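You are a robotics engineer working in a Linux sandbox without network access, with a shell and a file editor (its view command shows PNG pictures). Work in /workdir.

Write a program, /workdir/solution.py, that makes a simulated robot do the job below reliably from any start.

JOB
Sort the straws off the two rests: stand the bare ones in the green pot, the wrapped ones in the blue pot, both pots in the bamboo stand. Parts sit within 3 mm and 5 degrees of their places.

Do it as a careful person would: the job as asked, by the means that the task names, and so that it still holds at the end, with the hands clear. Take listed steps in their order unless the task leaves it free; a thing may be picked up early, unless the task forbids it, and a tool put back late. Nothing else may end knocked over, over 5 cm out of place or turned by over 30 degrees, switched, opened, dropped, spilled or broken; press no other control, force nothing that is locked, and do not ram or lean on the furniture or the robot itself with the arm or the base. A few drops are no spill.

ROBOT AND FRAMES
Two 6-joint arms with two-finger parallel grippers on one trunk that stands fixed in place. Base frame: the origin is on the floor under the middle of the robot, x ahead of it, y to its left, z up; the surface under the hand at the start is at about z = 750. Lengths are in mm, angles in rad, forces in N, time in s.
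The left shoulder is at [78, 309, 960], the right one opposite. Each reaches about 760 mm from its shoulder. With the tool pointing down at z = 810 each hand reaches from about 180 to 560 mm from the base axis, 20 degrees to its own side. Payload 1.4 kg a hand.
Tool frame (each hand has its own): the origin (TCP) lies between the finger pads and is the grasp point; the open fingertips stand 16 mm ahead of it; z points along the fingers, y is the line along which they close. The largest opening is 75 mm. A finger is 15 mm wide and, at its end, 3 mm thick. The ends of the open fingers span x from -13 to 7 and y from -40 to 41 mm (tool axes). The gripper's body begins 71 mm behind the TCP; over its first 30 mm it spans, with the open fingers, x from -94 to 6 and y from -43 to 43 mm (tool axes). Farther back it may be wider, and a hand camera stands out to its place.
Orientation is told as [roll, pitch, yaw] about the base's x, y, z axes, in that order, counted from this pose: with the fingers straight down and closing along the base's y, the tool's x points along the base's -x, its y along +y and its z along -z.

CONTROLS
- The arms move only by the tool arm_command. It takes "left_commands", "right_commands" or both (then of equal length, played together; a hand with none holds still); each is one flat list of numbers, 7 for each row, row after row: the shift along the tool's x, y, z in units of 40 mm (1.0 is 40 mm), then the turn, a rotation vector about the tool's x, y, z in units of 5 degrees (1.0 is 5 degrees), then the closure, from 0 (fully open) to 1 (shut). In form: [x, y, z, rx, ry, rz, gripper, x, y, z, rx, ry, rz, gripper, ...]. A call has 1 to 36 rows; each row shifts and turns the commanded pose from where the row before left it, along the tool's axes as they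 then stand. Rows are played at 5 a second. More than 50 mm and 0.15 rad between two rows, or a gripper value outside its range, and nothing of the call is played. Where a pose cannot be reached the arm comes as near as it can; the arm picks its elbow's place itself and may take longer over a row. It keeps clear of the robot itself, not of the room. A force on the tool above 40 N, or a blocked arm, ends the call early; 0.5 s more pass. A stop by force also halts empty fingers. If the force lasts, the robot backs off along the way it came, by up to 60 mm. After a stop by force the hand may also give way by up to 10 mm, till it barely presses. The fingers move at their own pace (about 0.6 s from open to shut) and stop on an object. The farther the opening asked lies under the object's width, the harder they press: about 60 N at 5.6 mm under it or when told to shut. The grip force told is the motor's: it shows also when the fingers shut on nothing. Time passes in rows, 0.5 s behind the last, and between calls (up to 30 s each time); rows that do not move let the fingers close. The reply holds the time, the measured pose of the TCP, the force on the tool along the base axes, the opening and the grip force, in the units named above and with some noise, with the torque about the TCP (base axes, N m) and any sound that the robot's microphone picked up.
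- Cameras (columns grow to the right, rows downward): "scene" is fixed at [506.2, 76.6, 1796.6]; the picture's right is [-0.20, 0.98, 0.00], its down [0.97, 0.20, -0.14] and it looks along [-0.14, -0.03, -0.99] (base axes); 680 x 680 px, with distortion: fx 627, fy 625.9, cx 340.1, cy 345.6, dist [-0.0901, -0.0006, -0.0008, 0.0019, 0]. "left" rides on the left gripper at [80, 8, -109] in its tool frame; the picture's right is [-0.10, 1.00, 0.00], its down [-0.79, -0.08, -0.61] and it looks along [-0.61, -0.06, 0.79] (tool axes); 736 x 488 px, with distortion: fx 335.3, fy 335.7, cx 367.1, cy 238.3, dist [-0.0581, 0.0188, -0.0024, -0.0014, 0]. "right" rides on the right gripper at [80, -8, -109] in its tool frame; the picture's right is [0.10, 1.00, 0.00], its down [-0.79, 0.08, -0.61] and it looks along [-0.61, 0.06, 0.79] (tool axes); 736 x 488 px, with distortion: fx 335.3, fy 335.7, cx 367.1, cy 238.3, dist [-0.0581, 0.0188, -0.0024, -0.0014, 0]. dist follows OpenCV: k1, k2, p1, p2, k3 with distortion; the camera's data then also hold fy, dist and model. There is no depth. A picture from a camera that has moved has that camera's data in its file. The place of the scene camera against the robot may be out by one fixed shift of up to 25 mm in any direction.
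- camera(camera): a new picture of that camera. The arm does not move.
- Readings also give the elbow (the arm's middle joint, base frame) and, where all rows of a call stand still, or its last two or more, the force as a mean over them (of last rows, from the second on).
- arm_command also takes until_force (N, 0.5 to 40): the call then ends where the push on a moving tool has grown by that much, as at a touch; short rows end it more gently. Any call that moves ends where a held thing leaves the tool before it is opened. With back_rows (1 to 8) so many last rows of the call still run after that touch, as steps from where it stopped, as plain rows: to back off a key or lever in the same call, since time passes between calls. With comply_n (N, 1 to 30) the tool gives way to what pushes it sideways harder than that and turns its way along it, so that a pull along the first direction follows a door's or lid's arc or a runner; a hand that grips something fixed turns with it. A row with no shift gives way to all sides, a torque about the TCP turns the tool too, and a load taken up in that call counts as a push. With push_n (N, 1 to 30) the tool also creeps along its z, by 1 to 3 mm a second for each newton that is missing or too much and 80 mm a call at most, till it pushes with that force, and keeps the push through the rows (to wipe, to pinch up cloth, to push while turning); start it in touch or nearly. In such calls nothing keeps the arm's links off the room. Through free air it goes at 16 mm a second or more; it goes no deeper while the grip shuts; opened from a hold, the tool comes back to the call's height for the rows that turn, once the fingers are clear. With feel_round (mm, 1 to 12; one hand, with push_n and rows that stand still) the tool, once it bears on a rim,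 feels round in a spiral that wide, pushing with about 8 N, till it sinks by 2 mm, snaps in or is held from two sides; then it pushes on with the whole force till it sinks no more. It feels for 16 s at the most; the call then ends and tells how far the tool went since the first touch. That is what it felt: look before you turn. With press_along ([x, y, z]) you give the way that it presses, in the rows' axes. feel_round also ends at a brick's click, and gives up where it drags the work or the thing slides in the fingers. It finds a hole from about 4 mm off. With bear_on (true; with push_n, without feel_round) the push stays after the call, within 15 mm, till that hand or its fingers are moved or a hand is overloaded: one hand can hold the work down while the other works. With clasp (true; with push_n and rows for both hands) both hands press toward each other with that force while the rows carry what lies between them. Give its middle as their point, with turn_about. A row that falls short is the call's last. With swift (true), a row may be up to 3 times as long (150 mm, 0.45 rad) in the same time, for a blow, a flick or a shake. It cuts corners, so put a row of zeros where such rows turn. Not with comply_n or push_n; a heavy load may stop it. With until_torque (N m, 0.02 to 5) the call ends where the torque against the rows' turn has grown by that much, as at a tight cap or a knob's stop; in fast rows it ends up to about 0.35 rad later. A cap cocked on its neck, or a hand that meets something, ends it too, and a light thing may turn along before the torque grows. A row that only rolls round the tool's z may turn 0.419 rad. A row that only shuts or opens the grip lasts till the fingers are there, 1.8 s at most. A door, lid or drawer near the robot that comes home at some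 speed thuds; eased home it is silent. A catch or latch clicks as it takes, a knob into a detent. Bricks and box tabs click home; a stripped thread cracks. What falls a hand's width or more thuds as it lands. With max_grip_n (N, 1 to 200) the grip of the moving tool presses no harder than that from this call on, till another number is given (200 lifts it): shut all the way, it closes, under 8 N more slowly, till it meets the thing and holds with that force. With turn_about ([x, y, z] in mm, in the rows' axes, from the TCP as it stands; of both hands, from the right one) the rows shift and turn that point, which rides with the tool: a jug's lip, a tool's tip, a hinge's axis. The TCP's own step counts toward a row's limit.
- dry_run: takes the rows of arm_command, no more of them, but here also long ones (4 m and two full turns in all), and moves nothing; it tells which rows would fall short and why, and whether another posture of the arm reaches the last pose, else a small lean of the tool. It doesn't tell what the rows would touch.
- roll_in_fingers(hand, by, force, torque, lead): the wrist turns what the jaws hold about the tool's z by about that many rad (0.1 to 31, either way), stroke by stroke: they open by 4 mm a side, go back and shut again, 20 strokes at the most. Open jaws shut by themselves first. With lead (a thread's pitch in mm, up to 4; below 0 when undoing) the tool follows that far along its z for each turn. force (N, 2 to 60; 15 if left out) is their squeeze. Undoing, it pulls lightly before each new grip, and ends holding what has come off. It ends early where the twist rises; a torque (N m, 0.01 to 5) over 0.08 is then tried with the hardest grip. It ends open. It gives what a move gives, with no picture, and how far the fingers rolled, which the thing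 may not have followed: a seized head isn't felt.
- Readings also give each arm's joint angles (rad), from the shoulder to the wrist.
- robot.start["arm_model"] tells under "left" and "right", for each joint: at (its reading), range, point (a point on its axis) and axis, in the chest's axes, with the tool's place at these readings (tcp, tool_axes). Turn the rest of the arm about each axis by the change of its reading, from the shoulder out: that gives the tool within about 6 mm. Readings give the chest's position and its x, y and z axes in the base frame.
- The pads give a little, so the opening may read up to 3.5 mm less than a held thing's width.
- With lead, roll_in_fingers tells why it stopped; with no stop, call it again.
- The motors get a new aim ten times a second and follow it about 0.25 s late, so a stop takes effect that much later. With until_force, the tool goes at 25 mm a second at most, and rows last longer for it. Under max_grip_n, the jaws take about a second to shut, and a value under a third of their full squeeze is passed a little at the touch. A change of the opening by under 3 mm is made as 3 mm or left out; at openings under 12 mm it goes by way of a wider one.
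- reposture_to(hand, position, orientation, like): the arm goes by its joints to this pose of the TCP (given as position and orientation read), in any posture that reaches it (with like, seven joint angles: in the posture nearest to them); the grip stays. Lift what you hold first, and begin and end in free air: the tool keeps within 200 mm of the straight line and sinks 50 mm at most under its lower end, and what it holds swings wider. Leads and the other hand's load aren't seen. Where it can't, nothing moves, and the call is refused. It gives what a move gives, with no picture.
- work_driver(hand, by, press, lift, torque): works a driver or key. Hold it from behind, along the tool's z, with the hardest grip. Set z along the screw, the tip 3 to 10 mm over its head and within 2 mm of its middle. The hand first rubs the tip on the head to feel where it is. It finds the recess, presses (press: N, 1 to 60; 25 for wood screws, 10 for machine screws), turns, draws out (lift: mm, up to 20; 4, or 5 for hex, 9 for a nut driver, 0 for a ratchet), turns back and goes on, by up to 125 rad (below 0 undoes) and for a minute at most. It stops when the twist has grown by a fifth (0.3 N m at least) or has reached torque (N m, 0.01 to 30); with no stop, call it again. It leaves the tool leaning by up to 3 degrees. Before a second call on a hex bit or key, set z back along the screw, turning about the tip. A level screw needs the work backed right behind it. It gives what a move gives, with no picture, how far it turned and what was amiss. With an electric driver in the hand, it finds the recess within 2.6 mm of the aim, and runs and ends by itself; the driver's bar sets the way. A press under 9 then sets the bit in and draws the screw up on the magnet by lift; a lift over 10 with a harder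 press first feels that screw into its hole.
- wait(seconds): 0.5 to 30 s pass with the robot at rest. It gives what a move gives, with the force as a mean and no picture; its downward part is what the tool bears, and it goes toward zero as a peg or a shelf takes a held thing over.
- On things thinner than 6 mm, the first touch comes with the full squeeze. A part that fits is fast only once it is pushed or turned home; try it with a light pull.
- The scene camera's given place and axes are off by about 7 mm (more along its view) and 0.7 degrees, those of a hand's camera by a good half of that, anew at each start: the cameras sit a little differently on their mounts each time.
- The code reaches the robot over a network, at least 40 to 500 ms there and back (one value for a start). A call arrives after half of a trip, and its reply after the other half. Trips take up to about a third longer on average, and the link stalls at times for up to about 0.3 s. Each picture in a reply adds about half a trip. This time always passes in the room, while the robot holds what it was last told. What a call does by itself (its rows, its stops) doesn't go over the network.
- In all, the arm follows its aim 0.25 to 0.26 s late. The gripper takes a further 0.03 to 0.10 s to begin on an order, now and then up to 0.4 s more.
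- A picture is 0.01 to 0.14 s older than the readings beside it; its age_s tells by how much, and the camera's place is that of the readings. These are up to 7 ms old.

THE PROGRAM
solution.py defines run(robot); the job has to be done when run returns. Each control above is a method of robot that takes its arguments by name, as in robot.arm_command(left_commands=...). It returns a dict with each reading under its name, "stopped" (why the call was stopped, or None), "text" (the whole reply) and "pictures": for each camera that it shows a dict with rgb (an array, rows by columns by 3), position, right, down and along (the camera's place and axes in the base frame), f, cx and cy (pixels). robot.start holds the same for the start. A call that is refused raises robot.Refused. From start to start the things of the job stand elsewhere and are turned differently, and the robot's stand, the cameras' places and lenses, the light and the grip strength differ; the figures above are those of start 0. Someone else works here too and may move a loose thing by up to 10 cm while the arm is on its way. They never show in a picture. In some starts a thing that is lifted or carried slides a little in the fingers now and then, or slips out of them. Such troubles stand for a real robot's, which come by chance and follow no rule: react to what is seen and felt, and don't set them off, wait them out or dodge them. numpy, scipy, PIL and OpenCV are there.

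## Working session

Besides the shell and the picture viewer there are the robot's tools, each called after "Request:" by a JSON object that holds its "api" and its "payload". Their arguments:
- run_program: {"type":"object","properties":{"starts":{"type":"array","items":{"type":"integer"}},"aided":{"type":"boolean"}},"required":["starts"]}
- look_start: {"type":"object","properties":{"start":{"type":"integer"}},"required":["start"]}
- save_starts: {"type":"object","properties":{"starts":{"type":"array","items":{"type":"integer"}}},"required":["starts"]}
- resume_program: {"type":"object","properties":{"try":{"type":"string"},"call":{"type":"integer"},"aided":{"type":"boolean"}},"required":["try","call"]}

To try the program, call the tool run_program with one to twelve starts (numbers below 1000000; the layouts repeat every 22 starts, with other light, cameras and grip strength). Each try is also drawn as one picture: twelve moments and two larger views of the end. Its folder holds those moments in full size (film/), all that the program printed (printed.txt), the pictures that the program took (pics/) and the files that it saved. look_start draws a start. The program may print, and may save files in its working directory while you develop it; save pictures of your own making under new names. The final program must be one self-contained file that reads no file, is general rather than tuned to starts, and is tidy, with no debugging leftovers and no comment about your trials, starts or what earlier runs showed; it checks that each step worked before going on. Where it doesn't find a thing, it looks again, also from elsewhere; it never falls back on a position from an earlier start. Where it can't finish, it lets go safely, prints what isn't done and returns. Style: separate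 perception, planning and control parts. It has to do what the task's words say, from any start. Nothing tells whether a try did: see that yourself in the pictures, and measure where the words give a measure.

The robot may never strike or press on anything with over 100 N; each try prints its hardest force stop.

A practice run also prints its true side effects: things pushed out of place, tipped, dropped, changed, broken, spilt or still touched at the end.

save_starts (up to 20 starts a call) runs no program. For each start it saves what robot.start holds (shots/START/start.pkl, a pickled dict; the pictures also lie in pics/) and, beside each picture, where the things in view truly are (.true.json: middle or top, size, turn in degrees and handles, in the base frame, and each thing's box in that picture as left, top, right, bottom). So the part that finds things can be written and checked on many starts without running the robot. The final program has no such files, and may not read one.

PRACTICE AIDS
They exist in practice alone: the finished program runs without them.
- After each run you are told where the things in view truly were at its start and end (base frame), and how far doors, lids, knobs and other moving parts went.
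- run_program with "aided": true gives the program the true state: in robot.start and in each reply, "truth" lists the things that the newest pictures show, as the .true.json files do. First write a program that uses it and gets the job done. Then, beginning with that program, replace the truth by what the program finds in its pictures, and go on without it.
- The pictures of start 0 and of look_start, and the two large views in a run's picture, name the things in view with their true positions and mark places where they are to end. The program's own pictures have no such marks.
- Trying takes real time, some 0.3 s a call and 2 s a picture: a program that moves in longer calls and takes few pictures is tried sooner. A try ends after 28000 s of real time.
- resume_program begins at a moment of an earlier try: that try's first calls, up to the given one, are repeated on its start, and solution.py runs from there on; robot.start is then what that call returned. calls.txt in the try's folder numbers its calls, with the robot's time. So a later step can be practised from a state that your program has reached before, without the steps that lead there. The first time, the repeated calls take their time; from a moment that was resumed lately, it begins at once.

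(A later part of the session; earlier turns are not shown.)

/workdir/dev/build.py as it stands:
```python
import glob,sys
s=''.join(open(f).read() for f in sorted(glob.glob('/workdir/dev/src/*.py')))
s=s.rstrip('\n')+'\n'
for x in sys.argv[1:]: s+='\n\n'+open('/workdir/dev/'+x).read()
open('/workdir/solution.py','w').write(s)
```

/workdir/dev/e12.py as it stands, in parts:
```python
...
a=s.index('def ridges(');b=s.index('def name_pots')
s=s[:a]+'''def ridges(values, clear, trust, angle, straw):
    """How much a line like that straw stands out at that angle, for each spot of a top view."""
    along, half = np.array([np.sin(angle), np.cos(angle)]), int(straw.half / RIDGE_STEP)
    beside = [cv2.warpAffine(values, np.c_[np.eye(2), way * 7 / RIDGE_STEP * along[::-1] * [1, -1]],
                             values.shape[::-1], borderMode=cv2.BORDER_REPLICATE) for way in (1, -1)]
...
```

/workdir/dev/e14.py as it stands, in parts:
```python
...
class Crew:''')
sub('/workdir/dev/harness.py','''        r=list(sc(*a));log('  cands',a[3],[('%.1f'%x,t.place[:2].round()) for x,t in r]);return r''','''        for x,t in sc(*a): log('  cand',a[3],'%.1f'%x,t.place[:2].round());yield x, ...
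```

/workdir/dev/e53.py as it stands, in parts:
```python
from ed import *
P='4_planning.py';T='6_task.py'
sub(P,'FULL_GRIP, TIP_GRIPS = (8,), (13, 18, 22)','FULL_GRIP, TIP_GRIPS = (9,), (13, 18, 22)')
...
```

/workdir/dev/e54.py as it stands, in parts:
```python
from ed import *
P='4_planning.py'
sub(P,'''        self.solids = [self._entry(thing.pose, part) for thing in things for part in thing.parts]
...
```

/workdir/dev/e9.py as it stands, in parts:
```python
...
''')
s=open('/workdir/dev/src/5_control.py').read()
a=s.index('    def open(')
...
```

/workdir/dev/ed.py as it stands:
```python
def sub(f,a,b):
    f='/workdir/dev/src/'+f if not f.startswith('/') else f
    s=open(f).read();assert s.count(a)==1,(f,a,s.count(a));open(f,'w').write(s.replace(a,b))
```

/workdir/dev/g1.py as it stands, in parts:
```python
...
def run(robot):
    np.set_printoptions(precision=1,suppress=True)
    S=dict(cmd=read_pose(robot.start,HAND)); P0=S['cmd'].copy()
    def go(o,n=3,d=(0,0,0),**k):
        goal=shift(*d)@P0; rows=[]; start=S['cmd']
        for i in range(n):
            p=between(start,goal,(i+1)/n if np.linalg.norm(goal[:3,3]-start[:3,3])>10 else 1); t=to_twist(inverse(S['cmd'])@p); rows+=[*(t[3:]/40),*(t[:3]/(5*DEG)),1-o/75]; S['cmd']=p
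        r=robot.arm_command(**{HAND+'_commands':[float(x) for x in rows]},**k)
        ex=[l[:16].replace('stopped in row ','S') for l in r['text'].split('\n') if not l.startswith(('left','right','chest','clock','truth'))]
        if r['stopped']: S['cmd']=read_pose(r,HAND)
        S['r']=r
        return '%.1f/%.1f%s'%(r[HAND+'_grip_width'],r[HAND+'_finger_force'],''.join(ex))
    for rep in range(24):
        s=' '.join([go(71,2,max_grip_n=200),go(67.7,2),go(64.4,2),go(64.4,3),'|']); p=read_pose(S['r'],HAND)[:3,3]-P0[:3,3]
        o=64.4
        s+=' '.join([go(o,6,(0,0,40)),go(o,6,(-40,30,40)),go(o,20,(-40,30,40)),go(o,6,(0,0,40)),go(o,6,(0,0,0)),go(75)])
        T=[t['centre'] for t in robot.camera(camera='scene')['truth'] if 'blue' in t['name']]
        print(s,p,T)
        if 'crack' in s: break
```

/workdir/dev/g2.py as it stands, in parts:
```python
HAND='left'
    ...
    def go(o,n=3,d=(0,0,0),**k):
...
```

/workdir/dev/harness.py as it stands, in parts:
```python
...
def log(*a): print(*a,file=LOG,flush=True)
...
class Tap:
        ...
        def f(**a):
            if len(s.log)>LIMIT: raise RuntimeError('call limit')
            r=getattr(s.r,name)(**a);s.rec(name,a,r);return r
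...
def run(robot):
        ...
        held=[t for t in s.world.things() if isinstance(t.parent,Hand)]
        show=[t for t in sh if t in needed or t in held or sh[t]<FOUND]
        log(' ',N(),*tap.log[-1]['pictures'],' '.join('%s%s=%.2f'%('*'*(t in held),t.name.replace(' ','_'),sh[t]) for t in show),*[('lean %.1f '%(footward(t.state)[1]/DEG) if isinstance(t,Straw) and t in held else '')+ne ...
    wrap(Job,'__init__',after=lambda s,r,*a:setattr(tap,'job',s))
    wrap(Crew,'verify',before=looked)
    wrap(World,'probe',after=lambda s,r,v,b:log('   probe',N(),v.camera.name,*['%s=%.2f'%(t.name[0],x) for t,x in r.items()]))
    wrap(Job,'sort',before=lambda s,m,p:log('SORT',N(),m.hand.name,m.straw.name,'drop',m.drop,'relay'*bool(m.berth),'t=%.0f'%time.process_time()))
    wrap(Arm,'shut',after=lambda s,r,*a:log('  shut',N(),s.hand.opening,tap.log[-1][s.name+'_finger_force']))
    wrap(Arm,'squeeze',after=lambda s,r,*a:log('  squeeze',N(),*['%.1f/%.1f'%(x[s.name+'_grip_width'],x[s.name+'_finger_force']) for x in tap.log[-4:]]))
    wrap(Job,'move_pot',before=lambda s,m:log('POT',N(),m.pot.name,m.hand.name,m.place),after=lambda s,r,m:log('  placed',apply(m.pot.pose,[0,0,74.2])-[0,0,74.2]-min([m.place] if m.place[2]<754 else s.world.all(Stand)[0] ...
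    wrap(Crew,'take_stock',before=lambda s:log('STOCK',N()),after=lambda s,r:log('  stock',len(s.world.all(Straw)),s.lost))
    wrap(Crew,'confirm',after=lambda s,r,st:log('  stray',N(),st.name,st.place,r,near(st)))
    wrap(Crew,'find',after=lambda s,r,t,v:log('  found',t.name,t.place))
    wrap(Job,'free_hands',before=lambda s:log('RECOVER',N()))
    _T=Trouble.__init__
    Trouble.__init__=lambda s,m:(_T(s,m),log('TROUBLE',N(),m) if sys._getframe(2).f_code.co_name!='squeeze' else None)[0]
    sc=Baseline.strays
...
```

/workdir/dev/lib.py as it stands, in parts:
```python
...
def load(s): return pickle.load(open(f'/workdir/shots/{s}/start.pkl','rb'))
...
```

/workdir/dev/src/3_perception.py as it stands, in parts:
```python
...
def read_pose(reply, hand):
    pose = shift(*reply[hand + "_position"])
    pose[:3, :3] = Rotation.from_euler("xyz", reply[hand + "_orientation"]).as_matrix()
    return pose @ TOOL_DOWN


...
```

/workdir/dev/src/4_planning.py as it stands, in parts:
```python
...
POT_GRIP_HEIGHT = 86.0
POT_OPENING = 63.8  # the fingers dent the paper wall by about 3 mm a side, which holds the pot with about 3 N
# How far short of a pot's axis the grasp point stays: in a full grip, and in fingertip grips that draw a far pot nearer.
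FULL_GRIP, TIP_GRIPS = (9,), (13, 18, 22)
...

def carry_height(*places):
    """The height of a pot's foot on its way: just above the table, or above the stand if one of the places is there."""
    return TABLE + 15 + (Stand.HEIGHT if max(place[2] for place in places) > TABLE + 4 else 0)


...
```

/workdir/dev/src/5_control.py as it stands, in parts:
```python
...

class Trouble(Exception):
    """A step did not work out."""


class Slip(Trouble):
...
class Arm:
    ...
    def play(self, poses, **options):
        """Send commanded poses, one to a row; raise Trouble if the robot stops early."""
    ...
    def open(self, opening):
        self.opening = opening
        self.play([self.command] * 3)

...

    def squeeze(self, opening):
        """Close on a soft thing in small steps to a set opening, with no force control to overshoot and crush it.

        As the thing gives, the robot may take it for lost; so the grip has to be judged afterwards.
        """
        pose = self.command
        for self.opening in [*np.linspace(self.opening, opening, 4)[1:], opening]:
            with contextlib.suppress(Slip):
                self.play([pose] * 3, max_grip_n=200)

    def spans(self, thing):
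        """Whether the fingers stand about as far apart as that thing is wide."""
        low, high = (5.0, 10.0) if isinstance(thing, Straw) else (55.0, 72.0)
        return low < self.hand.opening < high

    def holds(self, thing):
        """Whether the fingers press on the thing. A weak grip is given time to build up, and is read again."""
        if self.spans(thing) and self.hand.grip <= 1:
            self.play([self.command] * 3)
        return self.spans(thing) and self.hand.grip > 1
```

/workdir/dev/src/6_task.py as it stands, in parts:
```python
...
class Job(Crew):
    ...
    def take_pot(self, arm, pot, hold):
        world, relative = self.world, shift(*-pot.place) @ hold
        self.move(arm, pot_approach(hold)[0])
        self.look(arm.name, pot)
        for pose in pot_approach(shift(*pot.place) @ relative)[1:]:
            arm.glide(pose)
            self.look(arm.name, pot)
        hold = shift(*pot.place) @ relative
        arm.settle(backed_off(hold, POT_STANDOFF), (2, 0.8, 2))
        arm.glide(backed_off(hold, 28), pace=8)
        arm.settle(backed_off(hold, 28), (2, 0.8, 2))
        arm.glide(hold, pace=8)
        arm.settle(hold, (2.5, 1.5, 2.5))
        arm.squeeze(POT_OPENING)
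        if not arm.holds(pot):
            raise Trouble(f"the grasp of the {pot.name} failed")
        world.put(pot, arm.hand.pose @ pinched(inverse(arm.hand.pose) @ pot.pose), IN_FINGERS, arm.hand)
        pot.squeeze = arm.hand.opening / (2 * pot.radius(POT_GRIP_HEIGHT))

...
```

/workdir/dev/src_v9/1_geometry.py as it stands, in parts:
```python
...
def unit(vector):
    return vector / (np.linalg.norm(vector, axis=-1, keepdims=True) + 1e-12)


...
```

Request:
{"api": "resume_program", "payload": {"try": "037_start3002", "call": 45, "aided": true}}

```text
start 3002: the program ran to its end; ended at 1798 s after 1540 calls; force stops 0; side effects: none; picture: runs/056_start3002/film.png
truly, at the start (base frame, mm): green paper pot middle [630.0, -97.0, 824.0], turned -33.0 degrees; bare straw middle [541.0, 179.0, 771.0], turned -90.0 degrees; bare straw middle [535.0, 272.0, 771.0], turned -90.0 degrees; bare straw middle [557.0, -276.0, 771.0], turned -94.0 degrees; bare straw middle [551.0, -369.0, 771.0], turned -94.0 degrees; bare straw middle [531.0, 117.0, 771.0], turned -90.0 degrees; bare straw middle [565.0, -308.0, 771.0], turned -94.0 degrees; bare straw middle [527.0, 210.0, 771.0], turned -90.0 degrees; blue paper pot middle [726.0, 36.0, 824.0], turned -158.0 degrees; sleeved straw middle [541.0, 241.0, 772.0], turned -90.0 degrees; sleeved straw middle [564.0, -401.0, 772.0], turned -94.0 degrees; sleeved straw middle [534.0, 148.0, 772.0], turned -90.0 degrees; sleeved straw middle [574.0, -246.0, 772.0], turned -94.0 degrees; sleeved straw middle [564.0, -339.0, 772.0], turned -94.0 degrees; straw rest middle [535.0, 195.0, 761.0], turned -90.0 degrees
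truly, at the end (base frame, mm): green paper pot middle [630.0, -97.0, 824.0], turned -33.0 degrees; bare straw middle [541.0, 179.0, 771.0], turned -90.0 degrees; bare straw middle [535.0, 272.0, 771.0], turned -90.0 degrees; bare straw middle [557.0, -276.0, 771.0], turned -94.0 degrees; bare straw middle [531.0, 117.0, 771.0], turned -90.0 degrees; bare straw middle [565.0, -308.0, 771.0], turned -94.0 degrees; bare straw middle [527.0, 210.0, 771.0], turned -90.0 degrees; blue paper pot middle [740.0, 43.0, 824.0], turned -148.0 degrees; sleeved straw middle [541.0, 241.0, 772.0], turned -90.0 degrees; sleeved straw middle [534.0, 148.0, 772.0], turned -90.0 degrees; sleeved straw middle [574.0, -246.0, 772.0], turned -94.0 degrees; sleeved straw middle [564.0, -339.0, 772.0], turned -94.0 degrees; bamboo stand middle [495.0, -80.0, 765.0], turned -90.0 degrees; straw rest middle [562.0, -323.0, 761.0], turned -94.0 degrees; straw rest middle [535.0, 195.0, 761.0], turned -90.0 degrees
200 66 minw [66.3 66.3 66.3 66.3] maxf [2.5 2.5 2.5] end w 66.3..66.3 f 0.5 1.8 2.5 stops 0 [728.0, 37.0]
200 65.5 minw [63.9 63.9 64.3 64.3] maxf [3.8 3.9 4.2] end w 63.9..66.0 f 1.7 2.3 3.3 stops 24 [728.0, 38.0]
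200 65 minw [65.3 65.3 65.3 65.3] maxf [2.7 2.8 2.8] end w 65.3..65.3 f 1.2 1.9 2.3 stops 0 [730.0, 38.0]
200 64.5 minw [62.6 62.6 62.9 62.9] maxf [4.1 4.2 4.3] end w 62.6..64.9 f 1.4 2.3 4.3 stops 25 [731.0, 40.0]
200 64 minw [63.9 64.3 64.3 64.3] maxf [2.7 2.8 3. ] end w 63.9..64.6 f 1.4 2.0 2.5 stops 1 [731.0, 40.0]
2 64.5 minw [62.2 63.2 63.6 63.6] maxf [ 4.8  6.6 10.4] end w 63.2..65.6 f 1.1 1.9 2.6 stops 19 [733.0, 44.0]
3 64.5 minw [63.2 63.2 63.2 63.6] maxf [ 8.2  9.1 13.2] end w 63.2..64.9 f 1.1 1.8 2.8 stops 25 [731.0, 46.0]
4 64.5 minw [57.5 61.2 61.9 62.6] maxf [11.6 13.5 29.8] end w 57.5..64.9 f 1.2 2.1 29.8 stops 25 [724.0, 51.0]
1 0 minw [57.8 60.9 61.5 61.5] maxf [ 8.7 10.4 14.9] end w 58.5..71.1 f 0.5 1.9 4.7 stops 0 [727.0, 49.0]
2 0 minw [59.5 60.2 61.2 61.5] maxf [ 9.6 12.1 12.3] end w 59.8..65.6 f 1.2 1.9 4.8 stops 1 [725.0, 50.0]
200 63 minw [62.9 63.2 63.2 63.2] maxf [3.  3.3 3.3] end w 62.9..63.6 f 1.6 2.3 3.3 stops 2 [726.0, 47.0]
200 62 minw [59.8 60.5 62.2 62.2] maxf [3.5 3.5 4.4] end w 60.5..62.6 f 1.6 2.4 3.4 stops 4 [729.0, 45.0]
200 61 minw [61.2 61.2 61.2 61.2] maxf [3.7 3.7 4. ] end w 61.2..61.5 f 2.1 3.1 3.7 stops 1 [735.0, 43.0]
200 60 minw [60.2 60.2 60.2 60.2] maxf [4.2 4.3 4.4] end w 60.2..60.9 f 2.8 3.5 4.4 stops 0 [739.0, 44.0]
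```

```bash
cd /workdir/dev; python - <<'EOF'
s=open('g1.py').read()
i=s.index("    for rep in range(24):")
s=s[:i]+'''    back=-unit(P0[:3,2]*[1,1,0]);T=[[726,36,824]]
    for b,o in [(7,63)]*4+[(9,63)]*3+[(3,64)]*3+[(0,64)]*3+[(0,65)]*3+[(-4,65)]*3:
        d=back*b+[T[0][0]-726,T[0][1]-36,0];u=d+[0,0,30]
        go(75,4,d+back*12);go(75,4,d);go(75,2,d)
        s=' '.join([go(o,4,d,max_grip_n=200),go(o,4,d),go(o,5,u),go(o,5,u+[-30,20,0]),go(o,5,u),go(o,5,d)]); p=read_pose(S['r'],HAND)[:3,3]-P0[:3,3]-d
        go(75,3,d)
        T=[t['centre'] for t in robot.camera(camera='scene')['truth'] if 'blue' in t['name']]
        print(b,o,s,'%.1f'%(p@back),T)
        if 'crack' in s: break
'''
open('g2.py','w').write(s)
EOF
python build.py g2.py
```

```text
(no output)
```

Request:
{"api": "resume_program", "payload": {"try": "037_start3002", "call": 45, "aided": true}}

```text
start 3002: the program ran to its end; ended at 368 s after 209 calls; force stops 0; side effects: sort pot blue is still touched; picture: runs/057_start3002/film.png
truly, at the start (base frame, mm): green paper pot middle [630.0, -97.0, 824.0], turned -33.0 degrees; bare straw middle [541.0, 179.0, 771.0], turned -90.0 degrees; bare straw middle [535.0, 272.0, 771.0], turned -90.0 degrees; bare straw middle [557.0, -276.0, 771.0], turned -94.0 degrees; bare straw middle [551.0, -369.0, 771.0], turned -94.0 degrees; bare straw middle [531.0, 117.0, 771.0], turned -90.0 degrees; bare straw middle [565.0, -308.0, 771.0], turned -94.0 degrees; bare straw middle [527.0, 210.0, 771.0], turned -90.0 degrees; blue paper pot middle [726.0, 36.0, 824.0], turned -158.0 degrees; sleeved straw middle [541.0, 241.0, 772.0], turned -90.0 degrees; sleeved straw middle [564.0, -401.0, 772.0], turned -94.0 degrees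; sleeved straw middle [534.0, 148.0, 772.0], turned -90.0 degrees; sleeved straw middle [574.0, -246.0, 772.0], turned -94.0 degrees; sleeved straw middle [564.0, -339.0, 772.0], turned -94.0 degrees; straw rest middle [535.0, 195.0, 761.0], turned -90.0 degrees
truly, at the end (base frame, mm): green paper pot middle [630.0, -97.0, 824.0], turned -33.0 degrees; bare straw middle [541.0, 179.0, 771.0], turned -90.0 degrees; bare straw middle [535.0, 272.0, 771.0], turned -90.0 degrees; bare straw middle [557.0, -276.0, 771.0], turned -94.0 degrees; bare straw middle [531.0, 117.0, 771.0], turned -90.0 degrees; bare straw middle [565.0, -308.0, 771.0], turned -94.0 degrees; bare straw middle [527.0, 210.0, 771.0], turned -90.0 degrees; blue paper pot middle [703.0, 41.0, 824.0], turned -152.0 degrees; sleeved straw middle [541.0, 241.0, 772.0], turned -90.0 degrees; sleeved straw middle [534.0, 148.0, 772.0], turned -90.0 degrees; sleeved straw middle [574.0, -246.0, 772.0], turned -94.0 degrees; sleeved straw middle [564.0, -339.0, 772.0], turned -94.0 degrees; bamboo stand middle [495.0, -80.0, 765.0], turned -90.0 degrees; straw rest middle [535.0, 195.0, 761.0], turned -90.0 degrees; straw rest middle [562.0, -323.0, 761.0], turned -94.0 degrees
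7 63 63.6/2.1 63.6/2.5 63.2/2.3 63.2/2.4 63.2/2.3 63.2/1.8 -1.0 [[726.0, 37.0, 824.0]]
7 63 63.2/2.2 63.2/1.7 63.2/2.4 63.2/2.3 63.2/1.9 63.2/2.0 0.7 [[724.0, 39.0, 824.0]]
7 63 63.2/2.2 63.2/1.7 63.2/1.6S5 63.2/1.2 63.2/1.9 63.2/1.9 0.1 [[722.0, 41.0, 824.0]]
7 63 63.2/2.2 63.6/2.5 63.6/2.4 63.6/1.7 63.6/2.6 63.2/2.4 0.3 [[721.0, 41.0, 824.0]]
9 63 63.2/2.1 63.2/2.4 63.2/2.5 63.2/2.0 63.2/1.7 63.2/1.7 0.7 [[721.0, 42.0, 824.0]]
9 63 63.2/1.4 63.2/2.6 63.2/3.0 63.2/2.0 63.2/2.3 63.2/1.9 -0.0 [[720.0, 43.0, 824.0]]
9 63 63.2/2.1 63.2/2.1 63.2/1.8 63.2/1.9 63.2/2.1 63.2/1.7 0.5 [[720.0, 43.0, 824.0]]
3 64 64.6/2.4 64.6/2.7 64.6/2.6 64.6/2.2 64.6/2.1 64.6/2.3 0.5 [[718.0, 44.0, 824.0]]
3 64 64.6/2.5 64.6/2.3 64.6/2.7 64.6/2.7 64.6/2.3 64.6/2.9 1.4 [[717.0, 44.0, 824.0]]
3 64 64.6/2.6 64.6/2.6 64.6/2.4 64.6/2.5 64.6/2.4 64.6/2.4 0.3 [[716.0, 44.0, 824.0]]
0 64 64.6/2.9 64.6/2.9 64.6/2.3 64.6/2.8 64.6/2.7 64.6/2.4 1.9 [[715.0, 43.0, 824.0]]
0 64 64.6/2.8 64.6/2.8 64.6/3.0 64.6/2.9 64.6/2.2 64.6/3.1 1.6 [[712.0, 43.0, 824.0]]
0 64 64.3/3.1 64.3/3.3 64.3/3.0 64.3/3.1 64.3/3.1 64.3/2.6 1.9 [[710.0, 43.0, 824.0]]
0 65 65.6/2.4 65.6/2.6 65.6/2.5 65.6/2.4 65.6/3.3 65.6/2.8 2.8 [[708.0, 43.0, 824.0]]
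0 65 65.6/2.5 65.6/2.9 65.6/2.4 65.6/2.6 65.6/2.8 65.3/2.2 2.8 [[706.0, 43.0, 824.0]]
0 65 65.6/2.3 65.6/3.2 65.6/2.4 65.6/2.5 65.6/2.3 65.3/2.6 3.5 [[704.0, 43.0, 824.0]]
-4 65 65.6/2.5 65.6/2.6 65.6/3.0 65.6/2.3 65.6/2.6 65.6/2.5 3.3 [[703.0, 41.0, 824.0]]
-4 65 64.9/2.2S4 64.9/2.4 64.9/3.0 64.9/2.6 64.9/1.9 64.9/2.1 -1.7 [[703.0, 41.0, 824.0]]
-4 65 65.6/2.5 65.6/2.7 65.6/3.2 65.6/2.9 65.6/2.8 65.6/3.2 -0.5 [[703.0, 41.0, 824.0]]
```

```bash
cd /workdir/dev; cat > t62.py <<'EOF'
import pickle,glob,numpy as np,sys
F=[]
for d in sorted(glob.glob('/workdir/runs/052*')):
    L=pickle.load(open(d+'/log.pkl','rb'));f=[]
    for h in ('left','right'):
        for r in L:
            w=r.get(h+'_grip_width')
            if w is not None and (25<w<29 or w>74): f.append(r[h+'_finger_force'])
    print(d[-4:],np.percentile(f,[50,99,99.8,100]).round(1),end='; ');F+=f
F=np.array(F);print();print(len(F),[(t,int((F>t).sum())) for t in (.3,.4,.5,.6,.7,1)])
EOF
python t62.py
python - <<'EOF'
from ed import *
s=open('src/5_control.py').read()
i=s.index("    def squeeze");j=s.index("    def spans")
s=s[:i]+'''    def squeeze(self, opening):
        """Close on a soft thing in one go, to a set opening; a set force would be passed at the touch, and crush it.

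        As the thing gives, the robot may take it for lost, so the grip has to be judged afterwards.
        """
        self.opening, pose = opening, self.command
        for _ in range(2):
            with contextlib.suppress(Slip):
                self.play([pose] * 4, max_grip_n=200)

'''+s[j:]
s=s.replace("self.hand.grip <= 1:","self.hand.grip < LEAST_GRIP:").replace("self.hand.grip > 1\n","self.hand.grip >= LEAST_GRIP\n")
s=s.replace("=====\n\n\nclass Trouble","=====\n\nLEAST_GRIP = 0.7  # empty fingers read less than this force\n\n\nclass Trouble")
open('src/5_control.py','w').write(s)
sub('4_planning.py',"POT_OPENING = 63.8  # the fingers dent the paper wall by about 3 mm a side, which holds the pot with about 3 N\n","")
sub('4_planning.py','''def carry_height(''','''def pot_opening(hold, place):
    """The opening that dents the pot by about 3 mm a side; less in a shallow grip. The gripper goes by whole mm."""
    short = np.linalg.norm((hold[:3, 3] - place)[:2])
    return float(round(65 - max(short - 11, 0) / 4))


def carry_height(''')
sub('6_task.py',"        arm.squeeze(POT_OPENING)\n","        arm.squeeze(pot_opening(hold, pot.place))\n")
s=open('harness.py').read()
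s=s.replace("for x in tap.log[-4:]]))","+'S'*bool(x['stopped']) for x in tap.log[-2:]],a[0]))")
open('harness.py','w').write(s)
EOF
python build.py; python chk.py; sed -n '/^LEAST/,+12p' src/5_control.py; python build.py harness.py
```

```text
4004 [0.  0.2 0.2 0.3]; 4005 [0.1 0.2 0.2 0.2]; 4006 [0.1 0.2 0.2 0.3]; 4007 [0.1 0.2 0.2 0.3]; 4008 [0.1 0.2 0.2 0.3]; 4009 [0.1 0.2 0.3 0.3]; 4010 [0.1 0.2 0.2 0.3]; 4011 [0.1 0.2 0.2 0.2]; 4012 [0.1 0.2 0.2 0.2]; 4013 [0.1 0.2 0.2 0.3]; 4014 [0.1 0.2 0.2 0.2]; 4015 [0.1 0.2 0.2 0.3]; 
5186 [(0.3, 0), (0.4, 0), (0.5, 0), (0.6, 0), (0.7, 0), (1, 0)]
unused ['run']
LEAST_GRIP = 0.7  # empty fingers read less than this force


class Trouble(Exception):
    """A step did not work out."""


class Slip(Trouble):
    """The robot stopped a move, as it took a held thing to have left the fingers."""


class Arm:
    """Turns true poses into rows of arm_command, and closes the loop on the readings."""
```

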